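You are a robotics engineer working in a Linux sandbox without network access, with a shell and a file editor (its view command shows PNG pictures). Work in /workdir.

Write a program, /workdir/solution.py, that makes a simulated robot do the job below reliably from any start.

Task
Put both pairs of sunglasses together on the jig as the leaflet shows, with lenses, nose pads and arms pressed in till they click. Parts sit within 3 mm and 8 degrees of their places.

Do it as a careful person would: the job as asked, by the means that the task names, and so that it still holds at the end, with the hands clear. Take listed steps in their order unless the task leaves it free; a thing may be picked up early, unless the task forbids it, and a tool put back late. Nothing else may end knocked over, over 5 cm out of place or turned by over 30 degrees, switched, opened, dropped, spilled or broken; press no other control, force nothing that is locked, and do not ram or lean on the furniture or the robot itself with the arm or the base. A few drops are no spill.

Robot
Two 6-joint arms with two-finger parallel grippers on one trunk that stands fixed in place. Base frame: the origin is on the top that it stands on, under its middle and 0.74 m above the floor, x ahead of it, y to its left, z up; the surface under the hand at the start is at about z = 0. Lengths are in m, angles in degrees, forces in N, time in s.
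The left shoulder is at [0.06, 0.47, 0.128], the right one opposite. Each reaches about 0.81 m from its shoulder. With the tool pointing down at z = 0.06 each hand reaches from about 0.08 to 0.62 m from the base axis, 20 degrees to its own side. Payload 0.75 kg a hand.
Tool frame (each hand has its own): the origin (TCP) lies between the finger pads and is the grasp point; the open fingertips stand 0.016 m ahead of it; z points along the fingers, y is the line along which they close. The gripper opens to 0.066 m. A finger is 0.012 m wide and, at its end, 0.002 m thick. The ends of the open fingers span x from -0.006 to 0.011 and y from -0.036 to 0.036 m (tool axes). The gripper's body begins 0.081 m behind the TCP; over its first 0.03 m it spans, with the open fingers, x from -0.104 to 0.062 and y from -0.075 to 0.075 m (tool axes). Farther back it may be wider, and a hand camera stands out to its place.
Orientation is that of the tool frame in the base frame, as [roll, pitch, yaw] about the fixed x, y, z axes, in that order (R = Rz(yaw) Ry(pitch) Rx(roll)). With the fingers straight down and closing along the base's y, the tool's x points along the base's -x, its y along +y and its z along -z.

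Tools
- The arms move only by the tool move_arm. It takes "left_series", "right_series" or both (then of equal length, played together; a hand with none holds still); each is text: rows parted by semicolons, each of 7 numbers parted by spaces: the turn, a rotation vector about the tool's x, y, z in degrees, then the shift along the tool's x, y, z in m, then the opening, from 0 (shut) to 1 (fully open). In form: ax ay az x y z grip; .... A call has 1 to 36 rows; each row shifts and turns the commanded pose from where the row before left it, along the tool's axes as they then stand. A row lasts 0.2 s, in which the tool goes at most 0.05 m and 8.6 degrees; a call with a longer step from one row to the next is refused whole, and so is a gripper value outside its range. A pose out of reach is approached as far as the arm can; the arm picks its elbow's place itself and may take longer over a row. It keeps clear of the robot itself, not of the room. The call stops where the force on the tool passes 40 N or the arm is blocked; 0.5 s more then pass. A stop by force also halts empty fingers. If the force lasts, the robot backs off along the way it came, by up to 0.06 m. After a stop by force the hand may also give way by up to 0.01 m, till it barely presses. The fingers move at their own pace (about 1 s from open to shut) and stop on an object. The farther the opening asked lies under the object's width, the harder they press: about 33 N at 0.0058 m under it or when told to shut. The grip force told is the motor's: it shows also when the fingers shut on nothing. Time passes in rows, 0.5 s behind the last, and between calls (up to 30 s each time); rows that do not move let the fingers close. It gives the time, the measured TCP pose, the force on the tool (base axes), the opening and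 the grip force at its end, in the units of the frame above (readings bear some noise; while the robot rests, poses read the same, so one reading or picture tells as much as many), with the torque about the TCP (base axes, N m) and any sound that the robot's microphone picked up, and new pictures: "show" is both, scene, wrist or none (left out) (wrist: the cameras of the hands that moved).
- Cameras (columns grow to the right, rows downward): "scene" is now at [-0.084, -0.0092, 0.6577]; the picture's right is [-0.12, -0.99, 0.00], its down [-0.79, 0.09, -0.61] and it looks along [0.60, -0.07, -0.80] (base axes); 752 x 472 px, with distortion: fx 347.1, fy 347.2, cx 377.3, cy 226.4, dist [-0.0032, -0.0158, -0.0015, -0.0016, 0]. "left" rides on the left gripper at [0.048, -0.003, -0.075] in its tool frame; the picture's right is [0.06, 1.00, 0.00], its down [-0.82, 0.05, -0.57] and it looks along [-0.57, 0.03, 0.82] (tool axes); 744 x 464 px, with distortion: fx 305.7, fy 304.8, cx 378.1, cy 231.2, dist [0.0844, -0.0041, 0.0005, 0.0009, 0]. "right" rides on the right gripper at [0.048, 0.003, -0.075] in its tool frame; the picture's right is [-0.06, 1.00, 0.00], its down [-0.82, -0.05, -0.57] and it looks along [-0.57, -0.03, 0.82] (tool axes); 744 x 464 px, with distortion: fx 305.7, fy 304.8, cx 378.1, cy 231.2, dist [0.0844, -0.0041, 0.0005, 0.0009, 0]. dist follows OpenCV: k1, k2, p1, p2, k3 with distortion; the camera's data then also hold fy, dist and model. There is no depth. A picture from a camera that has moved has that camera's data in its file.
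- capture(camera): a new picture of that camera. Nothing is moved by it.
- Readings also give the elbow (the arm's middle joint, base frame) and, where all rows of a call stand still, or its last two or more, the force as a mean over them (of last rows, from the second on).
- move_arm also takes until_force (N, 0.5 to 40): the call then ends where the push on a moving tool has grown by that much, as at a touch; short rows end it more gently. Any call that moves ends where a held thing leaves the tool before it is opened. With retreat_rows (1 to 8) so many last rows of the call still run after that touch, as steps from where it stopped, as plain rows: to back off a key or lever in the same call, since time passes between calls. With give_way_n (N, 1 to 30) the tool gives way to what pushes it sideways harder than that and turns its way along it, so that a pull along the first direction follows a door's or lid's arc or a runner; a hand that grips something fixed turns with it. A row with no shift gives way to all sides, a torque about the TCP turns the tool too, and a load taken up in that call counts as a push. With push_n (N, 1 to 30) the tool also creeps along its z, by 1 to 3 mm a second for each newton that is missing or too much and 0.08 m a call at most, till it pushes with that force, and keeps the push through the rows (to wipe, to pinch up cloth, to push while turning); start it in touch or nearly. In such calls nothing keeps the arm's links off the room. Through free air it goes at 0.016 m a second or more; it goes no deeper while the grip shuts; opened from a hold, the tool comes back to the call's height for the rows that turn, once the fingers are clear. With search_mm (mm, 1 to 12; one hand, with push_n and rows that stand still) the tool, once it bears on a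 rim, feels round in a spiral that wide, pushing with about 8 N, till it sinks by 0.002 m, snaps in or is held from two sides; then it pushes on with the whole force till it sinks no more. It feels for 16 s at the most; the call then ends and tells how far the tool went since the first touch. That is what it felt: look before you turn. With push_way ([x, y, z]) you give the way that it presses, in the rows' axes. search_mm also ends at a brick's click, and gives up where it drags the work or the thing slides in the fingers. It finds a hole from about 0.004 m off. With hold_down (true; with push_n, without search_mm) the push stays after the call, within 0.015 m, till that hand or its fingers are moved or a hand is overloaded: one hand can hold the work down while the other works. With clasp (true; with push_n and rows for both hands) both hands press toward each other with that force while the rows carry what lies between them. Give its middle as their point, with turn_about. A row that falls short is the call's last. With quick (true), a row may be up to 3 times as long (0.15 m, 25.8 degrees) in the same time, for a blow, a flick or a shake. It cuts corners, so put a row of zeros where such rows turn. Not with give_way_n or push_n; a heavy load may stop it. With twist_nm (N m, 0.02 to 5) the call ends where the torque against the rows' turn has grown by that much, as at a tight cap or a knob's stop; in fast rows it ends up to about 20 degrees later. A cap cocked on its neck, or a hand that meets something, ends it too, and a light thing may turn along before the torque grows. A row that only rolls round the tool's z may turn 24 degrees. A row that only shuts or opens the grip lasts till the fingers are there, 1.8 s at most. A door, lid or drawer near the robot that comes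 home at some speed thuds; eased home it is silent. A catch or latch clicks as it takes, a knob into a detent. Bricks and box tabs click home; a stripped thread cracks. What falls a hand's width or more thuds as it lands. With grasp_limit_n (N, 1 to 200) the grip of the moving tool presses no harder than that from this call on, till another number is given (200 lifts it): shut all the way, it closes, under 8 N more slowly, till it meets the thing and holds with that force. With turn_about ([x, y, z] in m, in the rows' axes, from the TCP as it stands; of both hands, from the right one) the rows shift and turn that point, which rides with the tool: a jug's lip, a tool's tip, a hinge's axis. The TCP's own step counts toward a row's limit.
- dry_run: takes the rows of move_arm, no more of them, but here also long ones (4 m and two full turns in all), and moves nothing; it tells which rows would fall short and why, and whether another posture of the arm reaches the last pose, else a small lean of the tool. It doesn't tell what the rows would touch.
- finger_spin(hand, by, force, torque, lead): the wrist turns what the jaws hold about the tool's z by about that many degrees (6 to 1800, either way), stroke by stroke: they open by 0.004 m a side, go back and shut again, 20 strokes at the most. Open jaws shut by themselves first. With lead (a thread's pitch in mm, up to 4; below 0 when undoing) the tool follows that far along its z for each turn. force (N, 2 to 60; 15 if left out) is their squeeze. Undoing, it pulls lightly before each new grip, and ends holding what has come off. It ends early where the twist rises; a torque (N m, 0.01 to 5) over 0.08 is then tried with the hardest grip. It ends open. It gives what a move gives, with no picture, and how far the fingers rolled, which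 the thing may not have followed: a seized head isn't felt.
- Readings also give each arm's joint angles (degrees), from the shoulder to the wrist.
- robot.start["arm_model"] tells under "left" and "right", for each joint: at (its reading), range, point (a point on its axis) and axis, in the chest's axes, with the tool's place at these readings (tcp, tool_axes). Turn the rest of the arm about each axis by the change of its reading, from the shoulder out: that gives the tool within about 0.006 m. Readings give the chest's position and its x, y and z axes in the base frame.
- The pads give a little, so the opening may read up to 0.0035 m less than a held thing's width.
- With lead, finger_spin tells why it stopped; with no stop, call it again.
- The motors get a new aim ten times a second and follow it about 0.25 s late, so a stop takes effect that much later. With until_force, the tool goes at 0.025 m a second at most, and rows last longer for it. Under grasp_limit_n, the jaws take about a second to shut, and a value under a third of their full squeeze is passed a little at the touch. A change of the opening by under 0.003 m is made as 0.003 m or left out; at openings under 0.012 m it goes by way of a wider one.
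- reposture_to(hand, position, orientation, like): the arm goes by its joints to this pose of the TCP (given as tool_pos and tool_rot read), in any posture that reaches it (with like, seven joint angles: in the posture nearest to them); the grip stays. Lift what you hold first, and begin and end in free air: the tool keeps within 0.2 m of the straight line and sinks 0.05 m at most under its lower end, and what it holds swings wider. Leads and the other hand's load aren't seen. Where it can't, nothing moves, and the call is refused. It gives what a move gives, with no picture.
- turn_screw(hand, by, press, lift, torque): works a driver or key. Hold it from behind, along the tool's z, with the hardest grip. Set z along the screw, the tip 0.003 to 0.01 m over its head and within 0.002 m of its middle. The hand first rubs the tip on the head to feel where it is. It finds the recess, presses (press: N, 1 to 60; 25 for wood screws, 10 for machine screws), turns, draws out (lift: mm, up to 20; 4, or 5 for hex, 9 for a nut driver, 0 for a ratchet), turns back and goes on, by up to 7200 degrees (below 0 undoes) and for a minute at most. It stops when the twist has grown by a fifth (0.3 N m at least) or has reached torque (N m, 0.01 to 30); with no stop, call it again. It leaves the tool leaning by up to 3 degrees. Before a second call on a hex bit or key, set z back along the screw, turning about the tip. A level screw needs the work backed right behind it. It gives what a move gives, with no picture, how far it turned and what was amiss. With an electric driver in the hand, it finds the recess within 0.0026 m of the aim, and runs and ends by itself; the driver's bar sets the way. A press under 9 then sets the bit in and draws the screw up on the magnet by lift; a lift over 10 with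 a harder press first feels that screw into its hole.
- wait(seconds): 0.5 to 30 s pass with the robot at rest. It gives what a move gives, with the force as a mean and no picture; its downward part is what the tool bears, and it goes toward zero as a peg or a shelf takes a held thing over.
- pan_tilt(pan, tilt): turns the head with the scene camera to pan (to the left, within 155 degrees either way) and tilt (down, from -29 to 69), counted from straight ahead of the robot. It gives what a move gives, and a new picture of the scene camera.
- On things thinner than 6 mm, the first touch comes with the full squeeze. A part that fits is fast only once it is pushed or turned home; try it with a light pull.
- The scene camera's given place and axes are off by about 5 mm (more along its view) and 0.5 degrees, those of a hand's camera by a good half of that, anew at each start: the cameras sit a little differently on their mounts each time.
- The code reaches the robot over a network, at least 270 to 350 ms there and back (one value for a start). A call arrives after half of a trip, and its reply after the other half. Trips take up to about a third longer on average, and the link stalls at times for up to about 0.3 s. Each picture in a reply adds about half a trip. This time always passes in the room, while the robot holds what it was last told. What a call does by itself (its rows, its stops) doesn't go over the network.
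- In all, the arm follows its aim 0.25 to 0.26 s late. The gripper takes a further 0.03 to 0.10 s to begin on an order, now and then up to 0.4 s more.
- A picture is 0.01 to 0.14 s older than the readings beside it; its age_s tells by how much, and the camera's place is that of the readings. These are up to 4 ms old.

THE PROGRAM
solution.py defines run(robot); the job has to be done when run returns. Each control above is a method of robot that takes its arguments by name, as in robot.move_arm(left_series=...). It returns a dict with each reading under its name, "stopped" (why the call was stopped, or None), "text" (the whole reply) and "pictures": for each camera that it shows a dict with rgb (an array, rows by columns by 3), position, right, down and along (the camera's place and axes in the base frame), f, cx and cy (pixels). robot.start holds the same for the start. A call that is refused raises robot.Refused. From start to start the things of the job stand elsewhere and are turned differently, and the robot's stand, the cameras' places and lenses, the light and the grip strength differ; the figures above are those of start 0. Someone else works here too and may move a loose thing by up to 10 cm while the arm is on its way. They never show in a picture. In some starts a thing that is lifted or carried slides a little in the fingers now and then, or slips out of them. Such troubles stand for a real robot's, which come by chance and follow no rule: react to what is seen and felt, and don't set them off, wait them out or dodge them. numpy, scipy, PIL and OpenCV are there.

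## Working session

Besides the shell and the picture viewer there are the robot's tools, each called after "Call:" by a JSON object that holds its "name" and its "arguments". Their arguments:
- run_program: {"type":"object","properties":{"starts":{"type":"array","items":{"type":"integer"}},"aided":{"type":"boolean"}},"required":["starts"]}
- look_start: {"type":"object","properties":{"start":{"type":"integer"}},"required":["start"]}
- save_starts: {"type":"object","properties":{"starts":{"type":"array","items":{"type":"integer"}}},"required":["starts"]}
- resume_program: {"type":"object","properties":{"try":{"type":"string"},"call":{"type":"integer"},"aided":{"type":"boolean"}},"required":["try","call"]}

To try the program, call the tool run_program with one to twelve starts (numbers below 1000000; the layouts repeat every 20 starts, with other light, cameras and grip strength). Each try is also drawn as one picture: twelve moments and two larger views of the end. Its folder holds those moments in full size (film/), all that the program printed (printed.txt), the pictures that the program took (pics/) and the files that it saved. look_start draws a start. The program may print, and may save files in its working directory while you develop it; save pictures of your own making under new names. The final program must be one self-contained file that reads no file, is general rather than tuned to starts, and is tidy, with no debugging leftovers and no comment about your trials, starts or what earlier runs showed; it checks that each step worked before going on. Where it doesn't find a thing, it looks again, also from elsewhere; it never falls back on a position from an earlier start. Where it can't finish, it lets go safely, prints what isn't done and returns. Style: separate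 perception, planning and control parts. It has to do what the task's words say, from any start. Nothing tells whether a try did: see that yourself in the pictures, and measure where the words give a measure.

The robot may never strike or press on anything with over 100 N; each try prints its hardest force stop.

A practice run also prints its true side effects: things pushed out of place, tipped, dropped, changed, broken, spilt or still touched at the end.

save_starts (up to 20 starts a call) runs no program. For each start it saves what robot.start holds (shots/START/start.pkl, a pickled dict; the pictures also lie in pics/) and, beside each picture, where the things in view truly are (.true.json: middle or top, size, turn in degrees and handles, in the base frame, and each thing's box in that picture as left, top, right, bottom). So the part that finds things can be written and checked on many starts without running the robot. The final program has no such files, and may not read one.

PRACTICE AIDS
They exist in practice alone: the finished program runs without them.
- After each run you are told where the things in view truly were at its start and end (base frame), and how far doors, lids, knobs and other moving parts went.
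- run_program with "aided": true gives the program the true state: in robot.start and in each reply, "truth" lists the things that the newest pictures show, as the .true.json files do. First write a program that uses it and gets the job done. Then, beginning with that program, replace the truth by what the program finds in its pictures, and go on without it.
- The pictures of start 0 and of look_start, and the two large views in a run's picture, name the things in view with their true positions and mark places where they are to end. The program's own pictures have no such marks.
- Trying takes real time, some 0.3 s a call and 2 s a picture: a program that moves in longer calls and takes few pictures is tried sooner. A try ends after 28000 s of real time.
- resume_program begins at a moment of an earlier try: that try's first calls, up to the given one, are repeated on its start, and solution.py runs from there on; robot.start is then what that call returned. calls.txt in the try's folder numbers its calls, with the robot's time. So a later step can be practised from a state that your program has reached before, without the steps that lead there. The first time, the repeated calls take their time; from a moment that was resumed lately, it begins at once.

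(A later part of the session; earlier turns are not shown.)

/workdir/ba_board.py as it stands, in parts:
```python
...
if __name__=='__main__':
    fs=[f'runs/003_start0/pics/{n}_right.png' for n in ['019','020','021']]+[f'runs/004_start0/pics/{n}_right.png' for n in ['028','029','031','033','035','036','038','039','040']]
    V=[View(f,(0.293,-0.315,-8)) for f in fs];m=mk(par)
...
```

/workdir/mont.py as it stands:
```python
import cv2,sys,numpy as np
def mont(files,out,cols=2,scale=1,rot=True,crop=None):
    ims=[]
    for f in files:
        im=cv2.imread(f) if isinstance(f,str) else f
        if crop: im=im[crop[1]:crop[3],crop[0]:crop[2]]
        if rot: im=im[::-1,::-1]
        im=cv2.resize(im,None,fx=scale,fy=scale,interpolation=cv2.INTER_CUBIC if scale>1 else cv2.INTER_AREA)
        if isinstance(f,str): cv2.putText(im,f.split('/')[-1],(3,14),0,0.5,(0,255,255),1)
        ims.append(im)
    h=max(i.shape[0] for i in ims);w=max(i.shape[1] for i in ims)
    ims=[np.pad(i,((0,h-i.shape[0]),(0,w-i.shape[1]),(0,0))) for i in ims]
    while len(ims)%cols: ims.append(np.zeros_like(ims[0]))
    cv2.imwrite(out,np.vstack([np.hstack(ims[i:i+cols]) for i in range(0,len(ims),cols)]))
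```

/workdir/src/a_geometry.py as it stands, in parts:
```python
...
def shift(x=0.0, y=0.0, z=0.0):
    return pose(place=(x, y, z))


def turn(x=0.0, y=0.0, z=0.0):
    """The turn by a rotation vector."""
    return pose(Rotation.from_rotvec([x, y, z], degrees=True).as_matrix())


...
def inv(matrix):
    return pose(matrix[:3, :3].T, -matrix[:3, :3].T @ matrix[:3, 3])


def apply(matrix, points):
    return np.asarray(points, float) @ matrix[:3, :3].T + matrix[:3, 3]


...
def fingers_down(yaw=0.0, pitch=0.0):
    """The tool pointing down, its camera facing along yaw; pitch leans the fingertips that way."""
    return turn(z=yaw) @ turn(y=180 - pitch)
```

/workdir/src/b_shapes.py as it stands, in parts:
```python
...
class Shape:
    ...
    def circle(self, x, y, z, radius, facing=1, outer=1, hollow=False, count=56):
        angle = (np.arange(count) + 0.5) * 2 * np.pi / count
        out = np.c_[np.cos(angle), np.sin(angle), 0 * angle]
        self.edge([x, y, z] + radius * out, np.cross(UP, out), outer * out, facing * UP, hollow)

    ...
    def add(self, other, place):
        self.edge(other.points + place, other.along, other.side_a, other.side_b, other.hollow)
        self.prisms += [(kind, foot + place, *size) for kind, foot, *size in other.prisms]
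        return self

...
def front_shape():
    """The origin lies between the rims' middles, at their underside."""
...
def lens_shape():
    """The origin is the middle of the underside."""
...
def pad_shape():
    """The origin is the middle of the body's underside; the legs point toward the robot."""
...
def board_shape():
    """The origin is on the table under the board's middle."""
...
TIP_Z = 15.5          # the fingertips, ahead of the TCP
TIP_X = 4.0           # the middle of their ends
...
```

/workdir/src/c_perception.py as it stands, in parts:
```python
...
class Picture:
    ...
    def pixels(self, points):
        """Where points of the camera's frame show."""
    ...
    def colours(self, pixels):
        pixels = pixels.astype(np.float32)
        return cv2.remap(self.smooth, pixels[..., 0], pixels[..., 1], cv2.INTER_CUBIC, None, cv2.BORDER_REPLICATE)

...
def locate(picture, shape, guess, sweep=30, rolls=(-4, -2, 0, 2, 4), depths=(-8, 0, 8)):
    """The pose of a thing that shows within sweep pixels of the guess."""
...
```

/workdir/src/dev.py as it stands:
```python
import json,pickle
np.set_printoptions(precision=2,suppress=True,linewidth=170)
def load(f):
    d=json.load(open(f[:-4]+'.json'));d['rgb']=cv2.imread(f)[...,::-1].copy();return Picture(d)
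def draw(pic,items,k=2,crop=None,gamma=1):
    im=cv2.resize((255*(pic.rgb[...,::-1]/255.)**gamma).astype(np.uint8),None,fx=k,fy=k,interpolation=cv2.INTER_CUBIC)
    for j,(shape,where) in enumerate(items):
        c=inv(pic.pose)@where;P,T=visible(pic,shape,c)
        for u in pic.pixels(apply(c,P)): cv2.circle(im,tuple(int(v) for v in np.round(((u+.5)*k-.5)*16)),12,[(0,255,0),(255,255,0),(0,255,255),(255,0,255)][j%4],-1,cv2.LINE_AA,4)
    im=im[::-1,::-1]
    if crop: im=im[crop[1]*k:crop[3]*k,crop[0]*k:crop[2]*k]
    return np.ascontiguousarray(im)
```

```bash
cd /workdir; python -c "
import pickle,numpy as np
np.set_printoptions(precision=2,suppress=True,linewidth=200,floatmode='fixed',sign=' ')
for t,aside,h,need,lead,mv,strain,rest in pickle.load(open('runs/020_start0/log.pkl','rb'))[:60]: print('%5.1f'%t,aside,'%5.2f'%h,'need',need[:3],'lead',lead[:3],'strain',strain,'mv',mv)
"
```

```text
  5.3 [ 0.29  0.46]  7.13 need [-0.02  0.29  0.64] lead [-0.14  0.89  0.89] strain [-0.07  0.58  0.54] mv [ 0.01  0.22  0.61  0.08 -0.87  0.02]
 10.4 [ 0.64  0.22]  2.53 need [-0.06  0.15 -0.10] lead [-0.21  0.52 -0.26] strain [-0.03  0.23  0.18] mv [-0.06  0.04  0.02  0.01 -0.07 -0.06]
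 13.8 [ 0.23  0.31]  2.13 need [-0.00  0.00 -0.08] lead [ 0.00  0.00 -0.27] strain [ 0.04 -0.03 -0.10] mv [ 0.01 -0.02 -0.04  0.07 -0.07 -0.03]
 15.4 [ 0.23 -0.22]  2.53 need [-0.04  0.00  0.00] lead [-0.17  0.00  0.00] strain [-0.01  0.03 -0.49] mv [-0.05 -0.03  0.02  0.11 -0.03 -0.10]
 17.0 [ 0.25 -0.23]  2.63 need [-0.05  0.00  0.00] lead [-0.17  0.00  0.00] strain [ 0.01 -0.09 -0.22] mv [ 0.01  0.09 -0.10 -0.00  0.01  0.00]
 21.7 [ 0.05 -0.64]  2.53 need [-0.05 -0.00  0.10] lead [-0.22  0.00  0.27] strain [-0.04  0.20 -0.04] mv [-0.21  0.04  0.03  0.24  0.17 -0.21]
 24.3 [-0.18  0.47]  1.94 need [ 0.05  0.00 -0.06] lead [ 0.18  0.00 -0.27] strain [ 0.06  0.07 -0.65] mv [ 0.07 -0.06  0.05 -0.08  0.14  0.10]
 26.0 [ 0.43  1.02]  2.04 need [ 0.02  0.16 -0.21] lead [ 0.15  0.52 -0.47] strain [ 0.01  0.49 -0.19] mv [ 0.00  0.03 -0.08  0.00  0.05 -0.00]
 27.6 [ 0.33  0.82]  2.24 need [ 0.02  0.16 -0.17] lead [ 0.16  0.52 -0.42] strain [-0.03  0.43 -0.21] mv [ 0.01  0.03 -0.04 -0.00  0.01  0.02]
 32.6 [ 0.33  0.62]  2.24 need [ 0.00  0.14 -0.14] lead [ 0.00  0.52 -0.27] strain [ 0.03  0.32  0.30] mv [ 0.01  0.05  0.05  0.06 -0.22 -0.01]
 34.2 [ 0.32 -0.03]  1.74 need [-0.04 -0.00 -0.03] lead [-0.16  0.00 -0.23] strain [-0.10  0.19 -0.39] mv [-0.08 -0.01 -0.15  0.14  0.23 -0.05]
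 35.9 [ 0.27  0.09]  2.54 need [ 0.28  0.11 -0.03] lead [ 0.41  0.52 -0.25] strain [ 0.09  0.45 -0.07] mv [ 0.23 -0.01  0.01 -0.68 -0.09 -0.05]
 37.5 [-0.40  0.08]  2.73 need [ 0.05  0.00  0.03] lead [ 0.22  0.00  0.24] strain [ 0.03  0.05  0.09] mv [ 0.12  0.01  0.03 -0.02 -0.03  0.13]
 39.1 [ 0.30 -0.33]  2.53 need [-0.06  0.00  0.02] lead [-0.18  0.00  0.20] strain [-0.05  0.08  0.04] mv [-0.01  0.04 -0.04  0.04  0.10 -0.03]
 44.2 [ 0.52 -0.21] 10.70 need [-0.07  1.16 -0.02] lead [-0.20  1.76 -0.13] strain [-0.02  0.60 -0.21] mv [-0.04  1.22  0.00 -0.02  0.07 -0.05]
 45.8 [ 0.44  0.43]  1.42 need [-0.03 -0.28  0.34] lead [-0.19 -0.88  0.59] strain [ 0.00 -0.82  0.59] mv [ 0.00 -0.01  0.23  0.16 -0.39 -0.06]
 50.8 [ 0.83 -0.07]  0.42 need [-0.10 -0.16 -0.07] lead [-0.30 -0.52 -0.18] strain [-0.06 -0.73 -0.19] mv [-0.17 -0.08  0.01  0.08 -0.06 -0.11]
 55.9 [-0.16  0.32]  1.02 need [ 0.04 -0.10 -0.04] lead [ 0.16 -0.52 -0.10] strain [ 0.04 -0.59 -0.06] mv [ 0.03 -0.10  0.02 -0.05 -0.00  0.05]
 58.1 [-0.06  0.33]  1.72 need [ 0.03 -0.00 -0.05] lead [ 0.16  0.00 -0.27] strain [ 0.05 -0.12 -0.18] mv [ 0.05  0.01 -0.07  0.05 -0.07  0.02]
 61.3 [ 0.14 -0.49]  2.02 need [-0.05 -0.00  0.07] lead [-0.17  0.00  0.27] strain [-0.01  0.05  0.01] mv [-0.03  0.04  0.13  0.15  0.10 -0.18]
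 66.4 [ 0.88  0.31]  0.92 need [-0.08 -0.00 -0.14] lead [-0.23  0.00 -0.27] strain [-0.01  0.20 -0.50] mv [-0.04  0.03 -0.12  0.01  0.09 -0.05]
 70.4 [ 0.49  0.23]  1.32 need [-0.04 -0.00 -0.09] lead [-0.23  0.00 -0.27] strain [-0.03  0.14 -0.58] mv [-0.04 -0.00 -0.10  0.01  0.10 -0.05]
 73.2 [ 0.20  0.25]  1.82 need [-0.00  0.00 -0.06] lead [ 0.00  0.00 -0.27] strain [ 0.08  0.09 -0.33] mv [ 0.01  0.02 -0.07 -0.00  0.05  0.01]
 76.5 [ 0.34  0.05]  1.23 need [-0.05 -0.39  0.88] lead [-0.18 -0.99  1.13] strain [-0.03 -0.89  0.62] mv [-0.04  0.05  0.91 -0.08 -1.37 -0.04]
 78.1 [-0.19 -0.14] -3.38 need [ 0.00 -0.48  0.04] lead [ 0.00 -1.08  0.27] strain [-0.00 -1.13  0.37] mv [-0.00 -0.06  0.01  0.00  0.05 -0.01]
 79.7 [-0.08  0.09] -2.98 need [ 0.00 -0.39 -0.00] lead [ 0.00 -0.99  0.00] strain [ 0.02 -0.96 -0.41] mv [ 0.01 -0.04 -0.00 -0.02  0.27  0.01]
 81.4 [ 0.36  0.96] -2.77 need [ 0.00 -0.22 -0.20] lead [ 0.00 -0.82 -0.45] strain [ 0.02 -0.78 -0.64] mv [-0.01 -0.05 -0.03  0.00  0.08 -0.01]
 83.0 [ 0.38  1.09] -2.27 need [ 0.00 -0.14 -0.22] lead [ 0.00 -0.52 -0.48] strain [-0.01 -0.60 -0.28] mv [ 0.02 -0.06  0.02 -0.05 -0.05  0.04]
 84.6 [ 0.37  1.00] -1.88 need [ 0.00 -0.10 -0.21] lead [ 0.00 -0.52 -0.46] strain [ 0.03 -0.42 -0.16] mv [ 0.02 -0.03 -0.00 -0.05 -0.06  0.04]
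 86.3 [ 0.26  0.81] -1.58 need [ 0.00 -0.09 -0.16] lead [ 0.00 -0.52 -0.42] strain [-0.02 -0.44 -0.43] mv [-0.03 -0.02 -0.11  0.11  0.09 -0.09]
 91.3 [ 0.30  0.53] -0.88 need [-0.00 -0.03 -0.12] lead [ 0.00 -0.23 -0.27] strain [-0.01 -0.24  0.11] mv [ 0.02 -0.04 -0.01 -0.04 -0.04  0.04]
 94.9 [ 0.19  0.34] -0.48 need [-0.00 -0.00 -0.08] lead [ 0.00  0.00 -0.27] strain [-0.03  0.05 -0.08] mv [ 0.03  0.00  0.01 -0.05 -0.10  0.05]
 99.1 [ 0.07  0.02] -0.48 need [-0.00 -0.06 -0.00] lead [ 0.00 -0.52  0.00] strain [-0.03 -0.40 -0.35] mv [-0.04 -0.04 -0.05  0.11  0.04 -0.10]
102.4 [-0.95 -0.30]  6.39 need [ 0.08  0.10  0.77] lead [ 0.20  0.52  1.03] strain [-0.01  0.51  0.58] mv [ 0.14  0.06  0.70 -0.06 -0.86  0.01]
104.0 [ 0.14 -0.32]  2.69 need [-0.04  0.00  0.04] lead [-0.17  0.00  0.27] strain [-0.01  0.07 -0.10] mv [-0.06 -0.04  0.08 -0.14  0.10 -0.18]
105.7 [-0.19  0.83]  2.49 need [ 0.07  0.15 -0.11] lead [ 0.20  0.52 -0.27] strain [ 0.10  0.42  0.04] mv [-0.03  0.01 -0.00 -0.02 -0.11  0.48]
110.7 [-0.58  0.58]  2.49 need [ 0.11  0.09 -0.03] lead [ 0.34  0.52 -0.08] strain [ 0.07  0.30  0.06] mv [ 0.29  0.08 -0.02 -0.17 -0.12  0.19]
114.1 [ 0.45 -0.75]  2.09 need [-0.11 -0.00  0.07] lead [-0.23  0.00  0.27] strain [-0.07 -0.05  0.57] mv [-0.03 -0.02  0.13 -0.02 -0.21 -0.11]
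119.1 [ 0.21 -0.71]  1.69 need [-0.07 -0.11  0.09] lead [-0.28 -0.52  0.23] strain [-0.06 -0.61  0.35] mv [-0.24 -0.13  0.16 -0.01 -0.03  0.07]
121.4 [-0.88  0.90]  1.79 need [ 0.17  0.00 -0.05] lead [ 0.30  0.00 -0.27] strain [ 0.07 -0.14 -0.54] mv [ 0.06  0.03 -0.13  0.10  0.06  0.00]
123.0 [-0.44  0.12]  2.19 need [ 0.06  0.00  0.03] lead [ 0.29  0.00  0.23] strain [ 0.11 -0.00  0.42] mv [ 0.17 -0.04  0.04  0.08 -0.14 -0.07]
126.6 [ 0.65 -0.91]  2.29 need [-0.14 -0.00  0.08] lead [-0.27  0.00  0.27] strain [ 0.04  0.09 -0.13] mv [ 0.04  0.06  0.05 -0.31  0.09  0.22]
128.2 [ 0.38 -0.10]  1.59 need [-0.05 -0.00 -0.02] lead [-0.36  0.00 -0.20] strain [-0.05  0.28 -0.34] mv [-0.17 -0.02 -0.03  0.07  0.03  0.19]
129.8 [-0.48  0.41]  1.89 need [ 0.09 -0.00 -0.02] lead [ 0.21  0.00 -0.13] strain [ 0.09 -0.10 -0.42] mv [ 0.21  0.01 -0.08 -0.04  0.08  0.23]
131.5 [ 0.64 -0.47]  2.19 need [-0.11  0.00  0.00] lead [-0.24  0.00  0.00] strain [-0.06 -0.11  0.10] mv [-0.01  0.01 -0.01  0.00  0.00 -0.01]
133.1 [ 0.54 -0.47]  2.19 need [-0.10  0.00  0.02] lead [-0.32  0.00  0.16] strain [-0.02  0.14  0.13] mv [-0.02 -0.00  0.02 -0.21 -0.05  0.39]
134.7 [-0.19 -0.17]  2.19 need [ 0.02 -0.00  0.04] lead [ 0.14  0.00  0.27] strain [ 0.01 -0.07  0.53] mv [ 0.05  0.03  0.08  0.00  0.10 -0.74]
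139.8 [ 0.83 -2.19]  9.43 need [-0.25  0.48  0.73] lead [-0.37  1.08  0.98] strain [-0.03  0.71  0.66] mv [-0.07  0.63  0.73  0.08 -0.98  0.16]
141.4 [ 0.87 -1.84]  1.03 need [-0.22 -0.27  0.21] lead [-0.53 -0.87  0.46] strain [-0.14 -0.80  0.31] mv [-0.38 -0.00 -0.02  0.06  0.22  0.09]
143.0 [-1.08  0.29]  1.04 need [ 0.14 -0.17  0.07] lead [ 0.27 -0.52  0.27] strain [-0.02 -0.56  0.13] mv [ 0.26 -0.01  0.14 -0.07 -0.01 -0.59]
148.0 [ 0.75 -0.11]  0.34 need [-0.09 -0.17 -0.06] lead [-0.21 -0.52 -0.16] strain [-0.03 -0.58 -0.13] mv [-0.04 -0.06 -0.06 -0.12  0.05 -0.09]
156.5 [-1.54  0.10]  4.00 need [ 0.18  0.15  0.15] lead [ 0.30  0.52  0.27] strain [-0.03  0.59  0.56] mv [ 0.33  0.07  0.29  0.04 -0.27 -0.07]
158.7 [ 1.00 -0.91]  2.01 need [-0.17 -0.00  0.05] lead [-0.30  0.00  0.27] strain [ 0.02  0.08  0.34] mv [-0.06 -0.02  0.09 -0.03 -0.06  0.16]
160.4 [ 0.69 -0.44]  1.71 need [-0.10 -0.00  0.00] lead [-0.34  0.00  0.00] strain [ 0.02  0.13 -0.52] mv [-0.07 -0.03  0.03  0.05  0.09 -0.09]
164.6 [ 0.61  0.18]  1.71 need [-0.06  0.00 -0.09] lead [-0.33  0.00 -0.27] strain [ 0.02  0.13 -0.68] mv [-0.06 -0.02 -0.26  0.00  0.28  0.03]
166.2 [ 0.07  0.18]  3.11 need [-0.00 -0.10  0.41] lead [ 0.00 -0.52  0.66] strain [-0.04 -0.42  0.61] mv [-0.05  0.04  0.09  0.10 -0.49 -0.08]
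167.8 [-0.59 -0.96]  2.50 need [ 0.00 -0.09  0.22] lead [ 0.00 -0.52  0.48] strain [ 0.03 -0.54  0.66] mv [ 0.04 -0.01  0.10 -0.08  0.04  0.08]
172.3 [-0.20 -0.46]  2.00 need [-0.00 -0.00  0.10] lead [ 0.00  0.00  0.27] strain [-0.01 -0.21  0.20] mv [-0.01 -0.01  0.00  0.04  0.10 -0.03]
177.4 [-0.16 -1.00] 11.58 need [-0.06  0.65  0.85] lead [-0.18  1.25  1.11] strain [-0.05  0.64  0.60] mv [-0.11  0.53  0.86  0.07 -0.88 -0.06]
182.4 [-0.10  0.28]  2.99 need [ 0.03  0.15 -0.04] lead [ 0.15  0.52 -0.09] strain [-0.02  0.19  0.33] mv [-0.05  0.06  0.09  0.02 -0.16 -0.15]
```

```bash
cd /workdir; python -c "
import pickle,numpy as np
np.set_printoptions(precision=2,suppress=True,linewidth=200,floatmode='fixed',sign=' ')
for j,c,q,f,m,t in pickle.load(open('runs/016_start0/log.pkl','rb'))[:76]: print(j,'%5.2f'%c,q,np.array(f))
"
```

```text
5  0.00 [ 0.05  0.72  0.23  0.01  0.08  0.05] [ 0.62  1.17  0.52]
5  0.12 [ 0.04  0.75  0.21 -0.13  0.11  0.05] [ 0.97  0.99  0.87]
5  0.25 [ 0.08  0.77  0.20  0.05  0.19  0.07] [-1.63 -2.71 -1.16]
5  0.38 [ 0.03  0.95  0.10  0.00  0.20  0.32] [ 0.30  0.91  0.75]
5  0.50 [ 0.04  0.93  0.17 -0.04  0.02  0.34] [-0.11 -0.26 -0.56]
5  0.62 [ 0.02  0.91  0.19  0.01 -0.07  0.31] [-0.11  0.72 -0.46]
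5  0.75 [ 0.05  0.94  0.14 -0.03  0.03  0.45] [-0.44 -0.91 -0.25]
5  0.88 [ 0.05  0.96  0.13 -0.03  0.26  0.95] [ 0.01 -0.28 -0.10]
5  1.00 [ 0.05  0.92  0.18 -0.02  0.02  0.94] [-0.40 -1.18 -0.89]
5  0.88 [ 0.01  0.85  0.31  0.03 -0.13  0.90] [ 0.75  1.18 -0.05]
5  0.75 [ 0.01  0.86  0.32  0.03 -0.15  0.90] [ 1.20  2.43  0.50]
5  0.62 [ 0.04  0.83  0.36  0.01  0.06  0.63] [-0.01  0.04 -0.11]
5  0.50 [ 0.05  0.90  0.26 -0.03 -0.05  0.65] [ 0.29  0.22 -0.03]
5  0.38 [ 0.07  0.89  0.28 -0.03 -0.05  0.67] [-0.08 -0.46 -0.62]
5  0.25 [ 0.05  0.92  0.24 -0.09  0.05  0.26] [-0.41 -0.62 -0.69]
5  0.12 [ 0.06  0.89  0.27 -0.13 -0.10  0.28] [-0.15  0.43 -0.50]
5  0.00 [ 0.06  0.89  0.27 -0.13 -0.10  0.28] [ 0.13 -0.45 -0.42]
5 -0.12 [ 0.04  0.89  0.25 -0.06  0.19 -0.16] [ 0.18  0.12  0.31]
5 -0.25 [ 0.08  0.86  0.30 -0.14  0.13 -0.11] [-1.16 -2.40 -1.12]
5 -0.38 [ 0.08  0.89  0.25 -0.14  0.16 -0.11] [-0.10 -0.71 -0.54]
5 -0.50 [ 0.03  0.86  0.28  0.02  0.25 -0.68] [-1.42 -2.51 -1.43]
5 -0.62 [ 0.02  0.87  0.26  0.03  0.04 -0.69] [-0.53 -1.28 -0.36]
5 -0.75 [ 0.00  0.95  0.16  0.03  0.06 -0.70] [-0.47 -0.43  0.24]
5 -0.88 [-0.02  0.94  0.18  0.07  0.19 -0.74] [-1.14 -2.06 -1.35]
5 -1.00 [ 0.00  0.97  0.12  0.02  0.07 -1.10] [-0.56 -0.60 -0.36]
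5  0.02 [-0.03  0.93  0.19 -0.05  0.00 -0.23] [ 0.15  0.75  0.39]
5  0.90 [ 0.01  0.95  0.15  0.06  0.06  0.79] [-1.83 -3.61 -1.58]
5 -0.71 [ 0.02  0.96  0.12 -0.06  0.04 -0.68] [-0.72 -0.94 -0.81]
5  0.90 [-0.02  1.00  0.11 -0.12  0.19  0.79] [-0.79 -1.40 -0.36]
5 -0.38 [ 0.05  0.98  0.09 -0.02  0.40 -0.15] [-2.12 -3.94 -2.38]
5 -0.15 [ 0.05  0.97  0.11  0.04  0.09 -0.16] [ 0.59  1.45  0.75]
5  0.66 [ 0.04  0.99  0.07  0.06  0.10  0.63] [-0.54 -1.34 -0.87]
5 -0.18 [ 0.05  1.04  0.01  0.05  0.12  0.14] [-0.32 -0.91 -0.60]
5  0.10 [ 0.07  0.99  0.08  0.01 -0.04  0.16] [ 0.48  0.45  0.47]
5 -0.94 [ 0.06  1.01  0.06  0.02  0.09 -0.85] [-0.38  0.07  0.09]
5  0.51 [ 0.01  0.96  0.13 -0.07 -0.11  0.42] [-0.17 -0.14  0.17]
5  0.08 [ 0.02  1.03  0.06 -0.09  0.12  0.03] [-0.11 -0.32 -0.06]
5 -0.34 [ 0.03  1.04  0.03  0.12  0.15 -0.59] [-0.44 -1.09 -0.93]
5  0.58 [ 0.03  1.05  0.07  0.01  0.13  0.42] [-1.27 -1.98 -0.95]
5 -0.39 [ 0.04  1.06  0.03 -0.00  0.16  0.03] [-1.05 -2.36 -1.23]
5 -0.09 [ 0.04  1.05  0.08 -0.05 -0.02 -0.06] [ 0.25  0.02 -0.15]
5 -0.73 [ 0.03  1.07  0.03 -0.02  0.14 -0.47] [-0.25 -0.58 -0.69]
5 -0.19 [ 0.06  1.05  0.07 -0.10  0.09 -0.43] [-0.66 -0.98 -0.85]
5 -0.59 [ 0.03  1.06  0.04 -0.02  0.16 -0.48] [-1.49 -2.89 -1.43]
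5 -0.48 [ 0.05  1.02  0.07 -0.06  0.03 -0.45] [-0.36 -1.05 -0.68]
5  0.50 [ 0.06  1.08 -0.01 -0.08  0.14  0.47] [ 0.18  0.88 -0.12]
5 -0.44 [ 0.04  1.03  0.06 -0.05  0.03 -0.36] [-0.45 -0.86 -0.84]
5 -0.03 [ 0.05  1.04  0.05 -0.05  0.03 -0.04] [-0.82 -0.86 -0.62]
5  0.96 [ 0.05  1.15 -0.06 -0.03  0.25  0.84] [-0.47 -1.12 -0.19]
5  0.92 [ 0.04  1.11 -0.00 -0.02  0.01  0.84] [-0.75 -1.39 -1.10]
0  0.00 [ 0.03  1.13 -0.02  0.04  0.06  0.02] [ 1.20  2.32  0.92]
0  0.06 [ 0.02  1.11 -0.00  0.04  0.05  0.01] [ 0.82  0.99 -0.26]
0  0.12 [ 0.02  1.09  0.04  0.09 -0.04 -0.00] [-0.81 -1.91 -1.25]
0  0.19 [ 0.11  1.11  0.07  0.09 -0.09 -0.00] [-1.03 -2.72 -1.21]
0  0.25 [ 0.13  1.13 -0.01  0.08  0.18  0.02] [-1.85 -3.13 -1.93]
0  0.31 [ 0.14  1.11 -0.04  0.08  0.23  0.03] [-1.69 -3.77 -1.68]
0  0.38 [ 0.30  1.19 -0.18  0.08  0.30  0.08] [-0.07 -1.01 -0.62]
0  0.44 [ 0.32  1.18 -0.18  0.04  0.16 -0.09] [ 0.58  0.98 -0.06]
0  0.50 [ 0.31  1.10 -0.03  0.05 -0.13 -0.10] [ 1.41  1.80  0.31]
0  0.44 [ 0.32  1.08  0.02  0.05 -0.16 -0.09] [ 1.05  1.76  0.22]
0  0.38 [ 0.32  1.17 -0.04  0.08  0.17 -0.10] [ 0.40  0.18  0.21]
0  0.31 [ 0.32  1.14 -0.02  0.08  0.18 -0.09] [-1.47 -2.94 -1.76]
0  0.25 [ 0.36  1.15 -0.05 -0.01  0.16 -0.04] [-1.00 -1.55 -0.94]
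0  0.19 [ 0.35  1.15 -0.08 -0.01  0.18 -0.05] [-1.17 -1.83 -1.40]
0  0.12 [ 0.34  1.16 -0.09 -0.01  0.18 -0.06] [-1.04 -1.90 -1.20]
0  0.06 [ 0.33  1.17 -0.12 -0.00  0.20  0.12] [-0.99 -1.56 -0.92]
0  0.00 [ 0.20  1.11 -0.07 -0.00  0.22  0.09] [-1.58 -2.56 -1.80]
0 -0.06 [ 0.16  1.14 -0.13 -0.00  0.25  0.16] [-0.97 -1.62 -1.17]
0 -0.12 [ 0.01  1.19 -0.20 -0.00  0.27  0.11] [-1.57 -2.80 -1.34]
0 -0.19 [-0.10  1.25 -0.32 -0.01  0.55 -0.00] [-1.80 -3.45 -1.81]
0 -0.25 [-0.11  1.18 -0.28 -0.00  0.35 -0.01] [-1.84 -3.42 -1.72]
0 -0.31 [-0.11  1.23 -0.36 -0.00  0.38 -0.01] [-0.50 -0.67 -0.77]
0 -0.38 [-0.15  1.24 -0.37 -0.00  0.39 -0.06] [-0.01 -0.60 -0.45]
0 -0.44 [-0.26  1.18 -0.26 -0.04  0.19 -0.06] [ 0.47  2.06  1.12]
0 -0.50 [-0.30  1.19 -0.27 -0.03 -0.03  0.01] [ 0.60  1.38  0.37]
0  0.22 [ 0.06  1.23 -0.28  0.04  0.22 -0.05] [ 0.05  0.02 -0.03]
```

```bash
cd /workdir; python -c "
from mont import mont
import glob
f=sorted(glob.glob('runs/005_start0/pics/*right.png'));print(len(f))
mont(f[1:49],'/tmp/m.png',cols=6,scale=.34)
"; cat start0/pics/000_right.true.json | head -c 1500; ls runs/003_start0/pics runs/004_start0/pics runs/002_start1/pics | grep png | tr '\n' ' '
```

```text
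103
000_left.png 000_right.png 000_scene.png 000_left.png 000_right.png 000_scene.png 001_right.png 002_right.png 004_right.png 005_right.png 006_right.png 008_right.png 009_right.png 010_right.png 012_right.png 015_right.png 019_right.png 020_right.png 021_right.png 024_left.png 025_left.png 027_left.png 000_left.png 000_right.png 000_scene.png 002_left.png 005_right.png 005_scene.png 006_left.png 007_right.png 007_scene.png 008_left.png 009_right.png 010_left.png 013_right.png 014_right.png 016_right.png 017_right.png 018_right.png 021_right.png 023_right.png 024_right.png 028_right.png 029_right.png 031_right.png 033_right.png 035_right.png 036_right.png 038_right.png 039_right.png 040_right.png 042_right.png cat: start0/pics/000_right.true.json: No such file or directory
```

View /tmp/m.png

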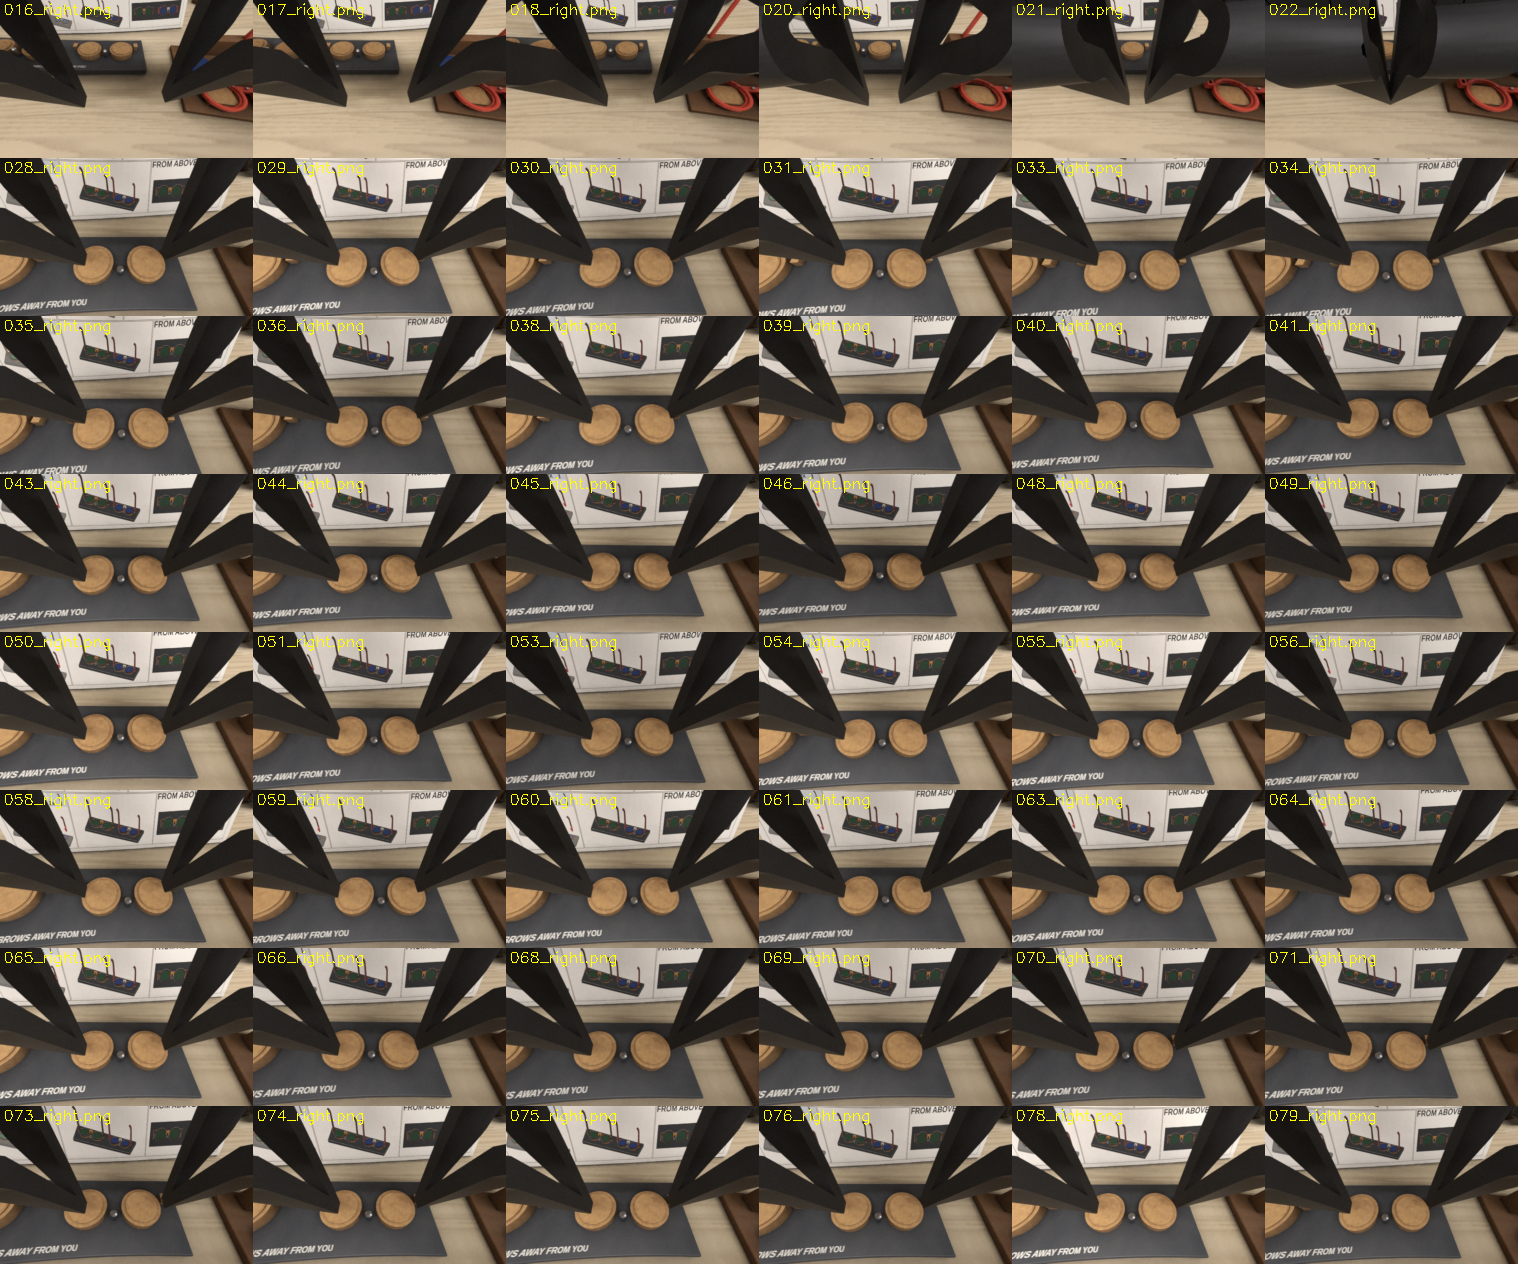

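```bash
cd /workdir; python -c "
from mont import mont
import glob
f=[x for x in sorted(glob.glob('runs/003_start0/pics/*.png')+glob.glob('runs/004_start0/pics/*.png')) if '000_' not in x and 'scene' not in x];print(len(f))
mont(f,'/tmp/m.png',cols=6,scale=.34)
"
```

```text
41
```

View /tmp/m.png

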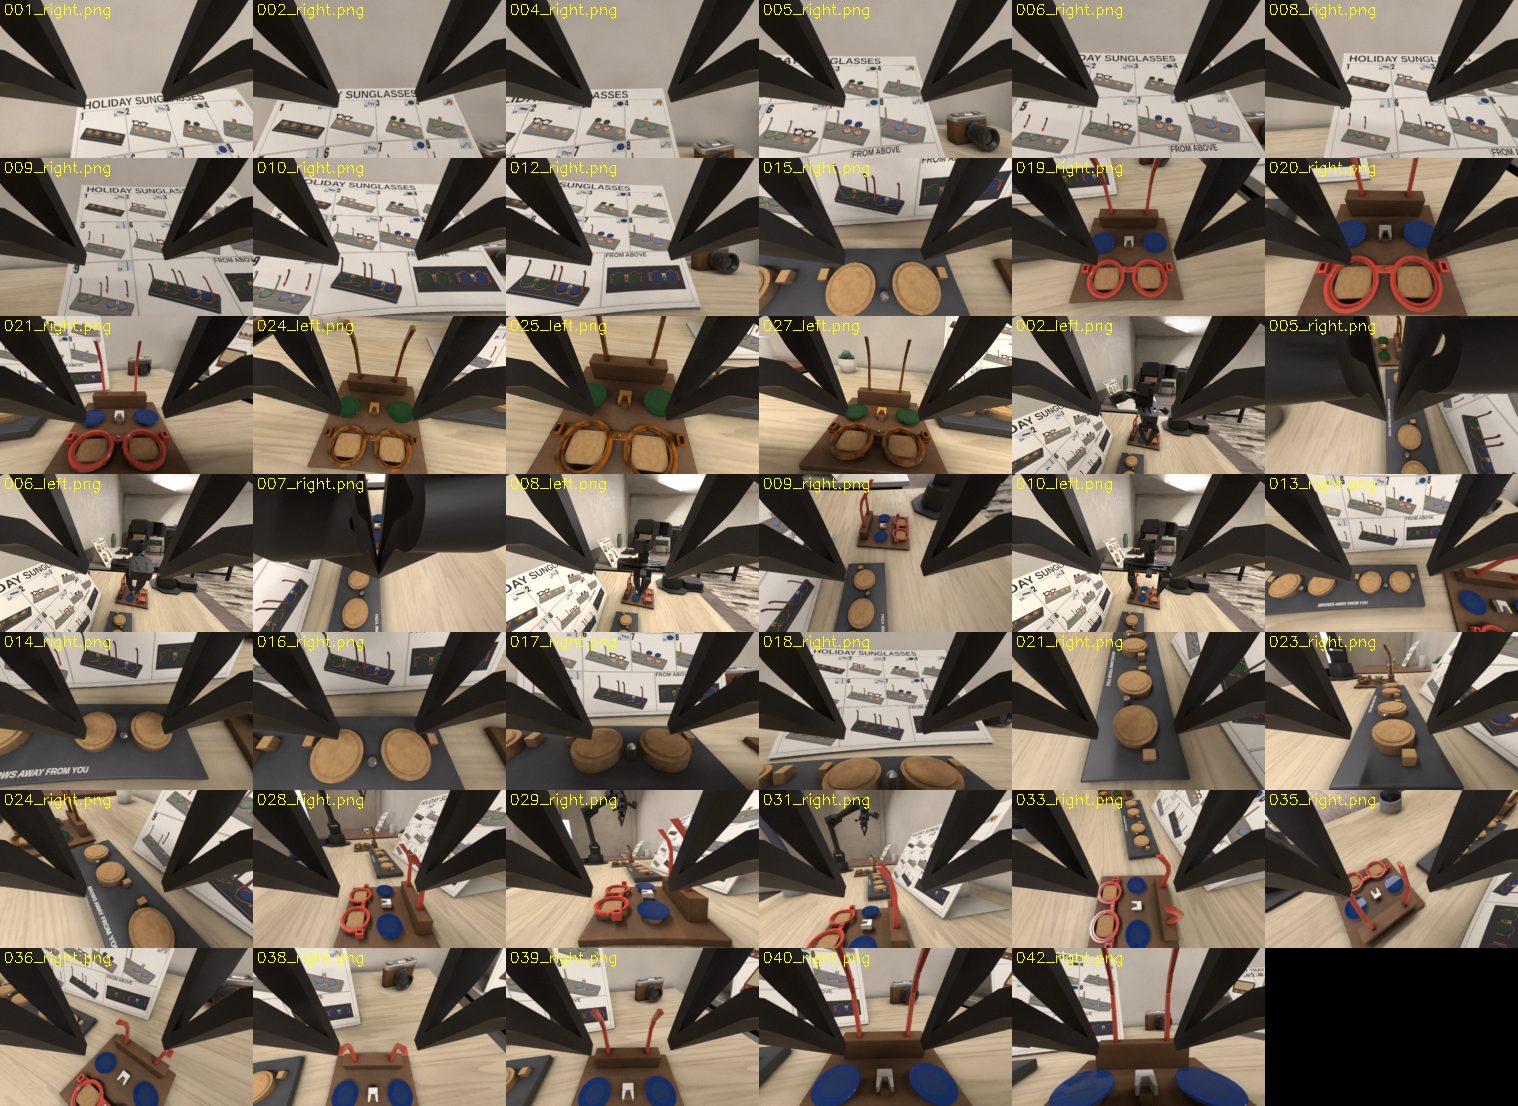

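```bash
cd /workdir; cat > t.py <<'EOF'
exec(open('src/a_geometry.py').read());exec(open('src/b_shapes.py').read());exec(open('src/c_perception.py').read());exec(open('src/dev.py').read())
B=board_shape().add(front_shape(),[-55.2,0,20.4]).add(lens_shape(),[8,50,21.8]).add(lens_shape(),[8,-50,21.8]).add(pad_shape(),[12.8,0,20.4])
O=shift(293,-315,0)@turn(z=-8);ims=[]
for n,plane in (('029','y'),('031','y'),('028','y'),('042','x'),('040','x')):
    p=load(f'runs/004_start0/pics/{n}_right.png');f=locate(p,B,O,sweep=60);print(n,f.share,f.count)
    k=5;u,z=np.meshgrid(np.arange(0,60,1/k),np.arange(160,0,-1/k))
    P=np.stack([u+25,u*0-35,z],-1) if plane=='y' else np.stack([u*0+62.5,-5-u,z],-1)
    im=np.clip(p.colours(p.pixels(apply(inv(p.pose)@f.pose,P))),0,255)[...,::-1].astype(np.uint8).copy()
    for a in range(0,60,5):
        for b in range(0,160,5): cv2.circle(im,(a*k,b*k),1 if (a%10 or b%10) else 2,(0,255,0),-1)
    for b in range(0,160,20): cv2.putText(im,str(160-b),(2,b*k+4),0,.4,(255,255,0))
    ims.append(im)
cv2.imwrite('/tmp/m.png',np.hstack(ims))
from mont import mont
mont(['runs/004_start0/pics/002_left.png','runs/004_start0/pics/006_left.png','runs/004_start0/pics/010_left.png'],'/tmp/m2.png',cols=3,scale=2,crop=(250,70,500,370))
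EOF
python t.py
```

```text
029 0.7413173652694611 619
031 0.8293918918918919 491
028 0.8212974296205631 671
042 0.7439024390243902 244
040 0.7439353099730458 276
```

View /tmp/m.png

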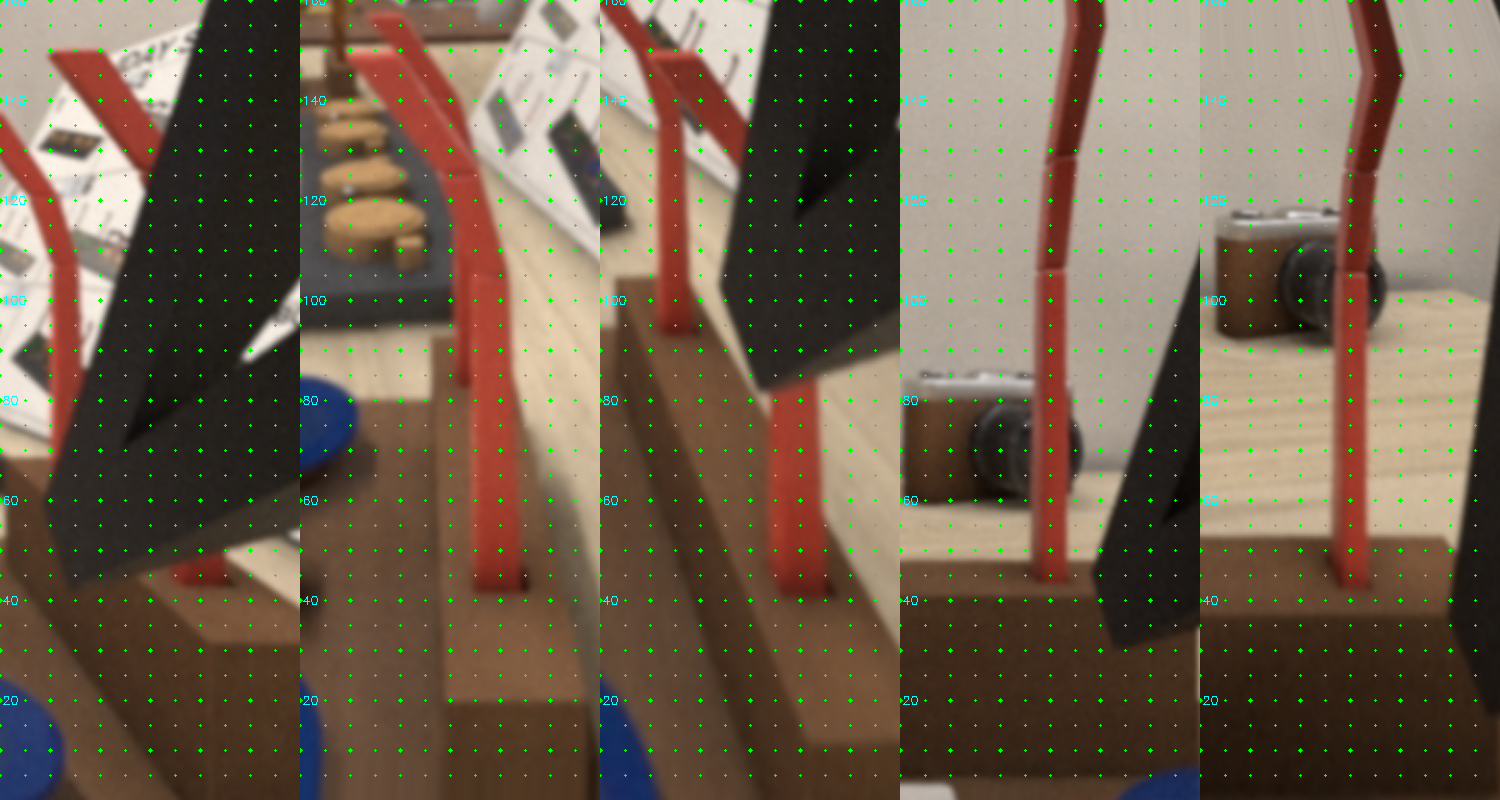

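View /tmp/m2.png

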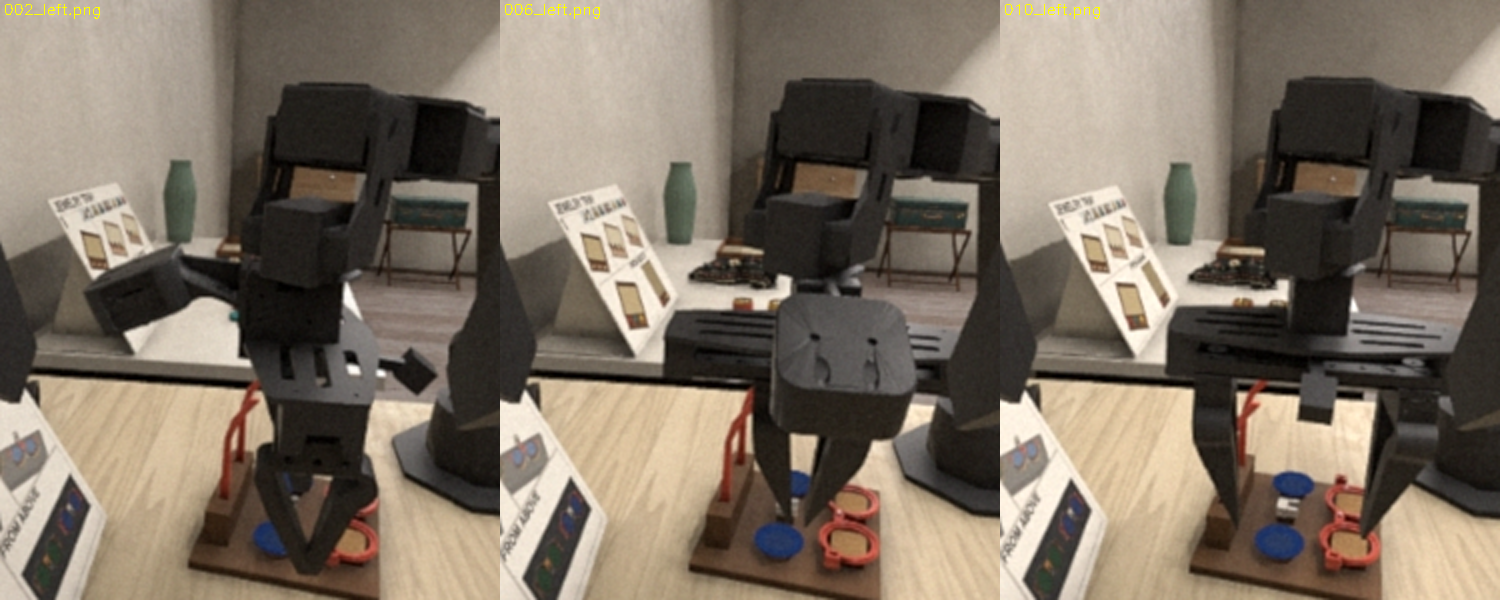

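```bash
cd /workdir; cat > clear.py <<'EOF'
exec(open('src/a_geometry.py').read());exec(open('src/b_shapes.py').read())
np.set_printoptions(precision=0,suppress=True,linewidth=170)
def tips(x,y,z,yaw=0,pitch=0,at=TIP_X): return shift(x,y,z)@fingers_down(yaw,pitch)@shift(-at,0,-TIP_Z)
def boxes(op):
    b=[(-25,25,-75,75,-125,-81),(-104,-55,-25,25,-140,-96),(-60,-25,-20,20,-140,-110),(25,62,-13,13,-88,-60),(-30,30,-30,30,-220,-110)]
    for s in range(0,96,8):
        w=min(2+.454*(s+8),30)
        for k in (1,-1): b.append((max(-1-.366*(s+8),-24),min(9+.196*(s+8),24),*sorted((k*op/2,k*(op/2+w))),15.5-s-8,15.5-s))
    return np.array(b,float)
def arm(x,y,z):
    zz=np.arange(0,141,2.);cx=np.interp(zz,[0,96,116,140],[0,-1,-8,-24])
    return np.vstack([np.c_[x+cx+i*4.7,y+j*3+0*zz,z+zz] for i in (-1,1) for j in (-1,1)])
def dist(T,op,P):
    Q=apply(inv(T),P)[:,None];b=boxes(op);return np.linalg.norm(np.maximum(0,np.maximum(b[:,::2]-Q,Q-b[:,1::2])),axis=2).min()
BA=np.vstack([arm(64.5,s*35,9) for s in (1,-1)])
def table(name,f,yaws,ps=(-10,0,5,10,15,20,25)):
    print(name,'yaws',list(yaws))
    for p in ps: print('%4d'%p,np.array([f(y,p) for y in yaws]))
if __name__=='__main__':
    table('lens y=50',lambda y,p:dist(tips(8,50,23,y,p),56,BA),range(-120,121,15))
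    table('pad',lambda y,p:dist(tips(12.8,0,24,y,p),28,BA),(-10,-5,0,5,10))
    table('front near rim y=33.7',lambda y,p:dist(tips(-55,33.7,20,y,p),66,BA),range(-120,121,30),(-10,0,10))
    TA=np.vstack([arm(13,85.8+s*65.8,34) for s in (1,-1)])
    table('coral left lens on jig',lambda y,p:dist(tips(0,-52,35,y,p),52,TA),range(-120,121,15))
    table('coral right lens on jig',lambda y,p:dist(tips(0,-119.5,35,y,p),52,TA),range(-120,121,15),(0,10))
    table('coral pad on jig',lambda y,p:dist(tips(11,-85.8,38,y,p),28,TA),(0,),(0,10,20))
    table('coral front',lambda y,p:dist(tips(0,-119.5,30,y,p),66,TA),(60,90,120),(0,10))
    for h in (60,70,80,90): print(h,[round(dist(tips(13,-20,34+h,0,p),16,TA)) for p in (0,10,20)])
EOF
python clear.py
```

```text
lens y=50 yaws [-120, -105, -90, -75, -60, -45, -30, -15, 0, 15, 30, 45, 60, 75, 90, 105, 120]
 -10 [ 0.  0.  0.  0.  0.  0.  0.  0.  0.  0.  0.  0.  0.  0.  4. 15.  9.]
   0 [0. 0. 0. 0. 0. 0. 0. 0. 0. 0. 0. 0. 0. 0. 0. 0. 0.]
   5 [0. 0. 0. 0. 0. 2. 2. 2. 2. 2. 0. 0. 0. 0. 0. 0. 0.]
  10 [0. 0. 0. 2. 2. 0. 0. 0. 0. 2. 5. 0. 0. 0. 0. 0. 0.]
  15 [0. 0. 0. 3. 0. 0. 0. 0. 0. 0. 4. 3. 0. 0. 0. 0. 0.]
  20 [0. 0. 3. 0. 1. 3. 3. 3. 3. 1. 0. 3. 0. 0. 0. 0. 0.]
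  25 [ 0.  0.  4.  5.  8.  9. 10. 10.  9.  7.  5.  3.  0.  0.  0.  0.  0.]
pad yaws [-10, -5, 0, 5, 10]
 -10 [0. 0. 0. 0. 0.]
   0 [0. 0. 0. 0. 0.]
   5 [0. 1. 4. 1. 0.]
  10 [0. 4. 7. 4. 0.]
  15 [1. 4. 7. 4. 1.]
  20 [4. 6. 7. 6. 4.]
  25 [10. 10. 11. 10. 10.]
front near rim y=33.7 yaws [-120, -90, -60, -30, 0, 30, 60, 90, 120]
 -10 [36. 16.  3.  0.  0. 17.  1. 16. 43.]
   0 [23. 16. 14.  3.  0. 17. 16. 16. 21.]
  10 [ 4. 16. 26. 19.  4. 17. 36. 16.  4.]
coral left lens on jig yaws [-120, -105, -90, -75, -60, -45, -30, -15, 0, 15, 30, 45, 60, 75, 90, 105, 120]
 -10 [25. 25. 25. 24. 30. 29. 17.  0.  0.  0.  0.  0.  1.  0.  0.  0.  1.]
   0 [12. 10. 11. 12. 24. 16.  0.  0.  0.  0.  0.  9.  0.  0.  0.  0.  0.]
   5 [ 7.  2.  2. 10. 22.  8.  0.  0.  0.  0.  4. 17.  2.  0.  0.  0.  0.]
  10 [ 7.  0.  0. 12. 11.  0.  0.  0.  0.  0. 16. 19.  6.  0.  0.  0.  0.]
  15 [ 0.  0.  0.  4.  0.  0.  0.  0.  0. 10. 27. 21.  9.  0.  0.  0.  0.]
  20 [ 0.  0.  0.  0.  0.  0.  0.  0.  4. 20. 34. 24. 13.  3.  6.  6.  5.]
  25 [ 0.  0.  0.  0.  0.  0.  0.  0. 14. 25. 36. 28. 18. 16. 20. 19. 15.]
coral right lens on jig yaws [-120, -105, -90, -75, -60, -45, -30, -15, 0, 15, 30, 45, 60, 75, 90, 105, 120]
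   0 [80. 77. 78. 77. 82. 72. 61. 59. 62. 57. 57. 62. 37. 26. 29. 26. 35.]
  10 [66. 61. 61. 62. 71. 55. 49. 53. 62. 62. 71. 68. 52. 46. 50. 46. 50.]
coral pad on jig yaws [0]
   0 [28.]
  10 [28.]
  20 [28.]
coral front yaws [60, 90, 120]
   0 [36. 29. 35.]
  10 [51. 50. 51.]
60 [0, 0, 0]
70 [0, 0, 0]
80 [0, 0, 0]
90 [3, 2, 0]
```

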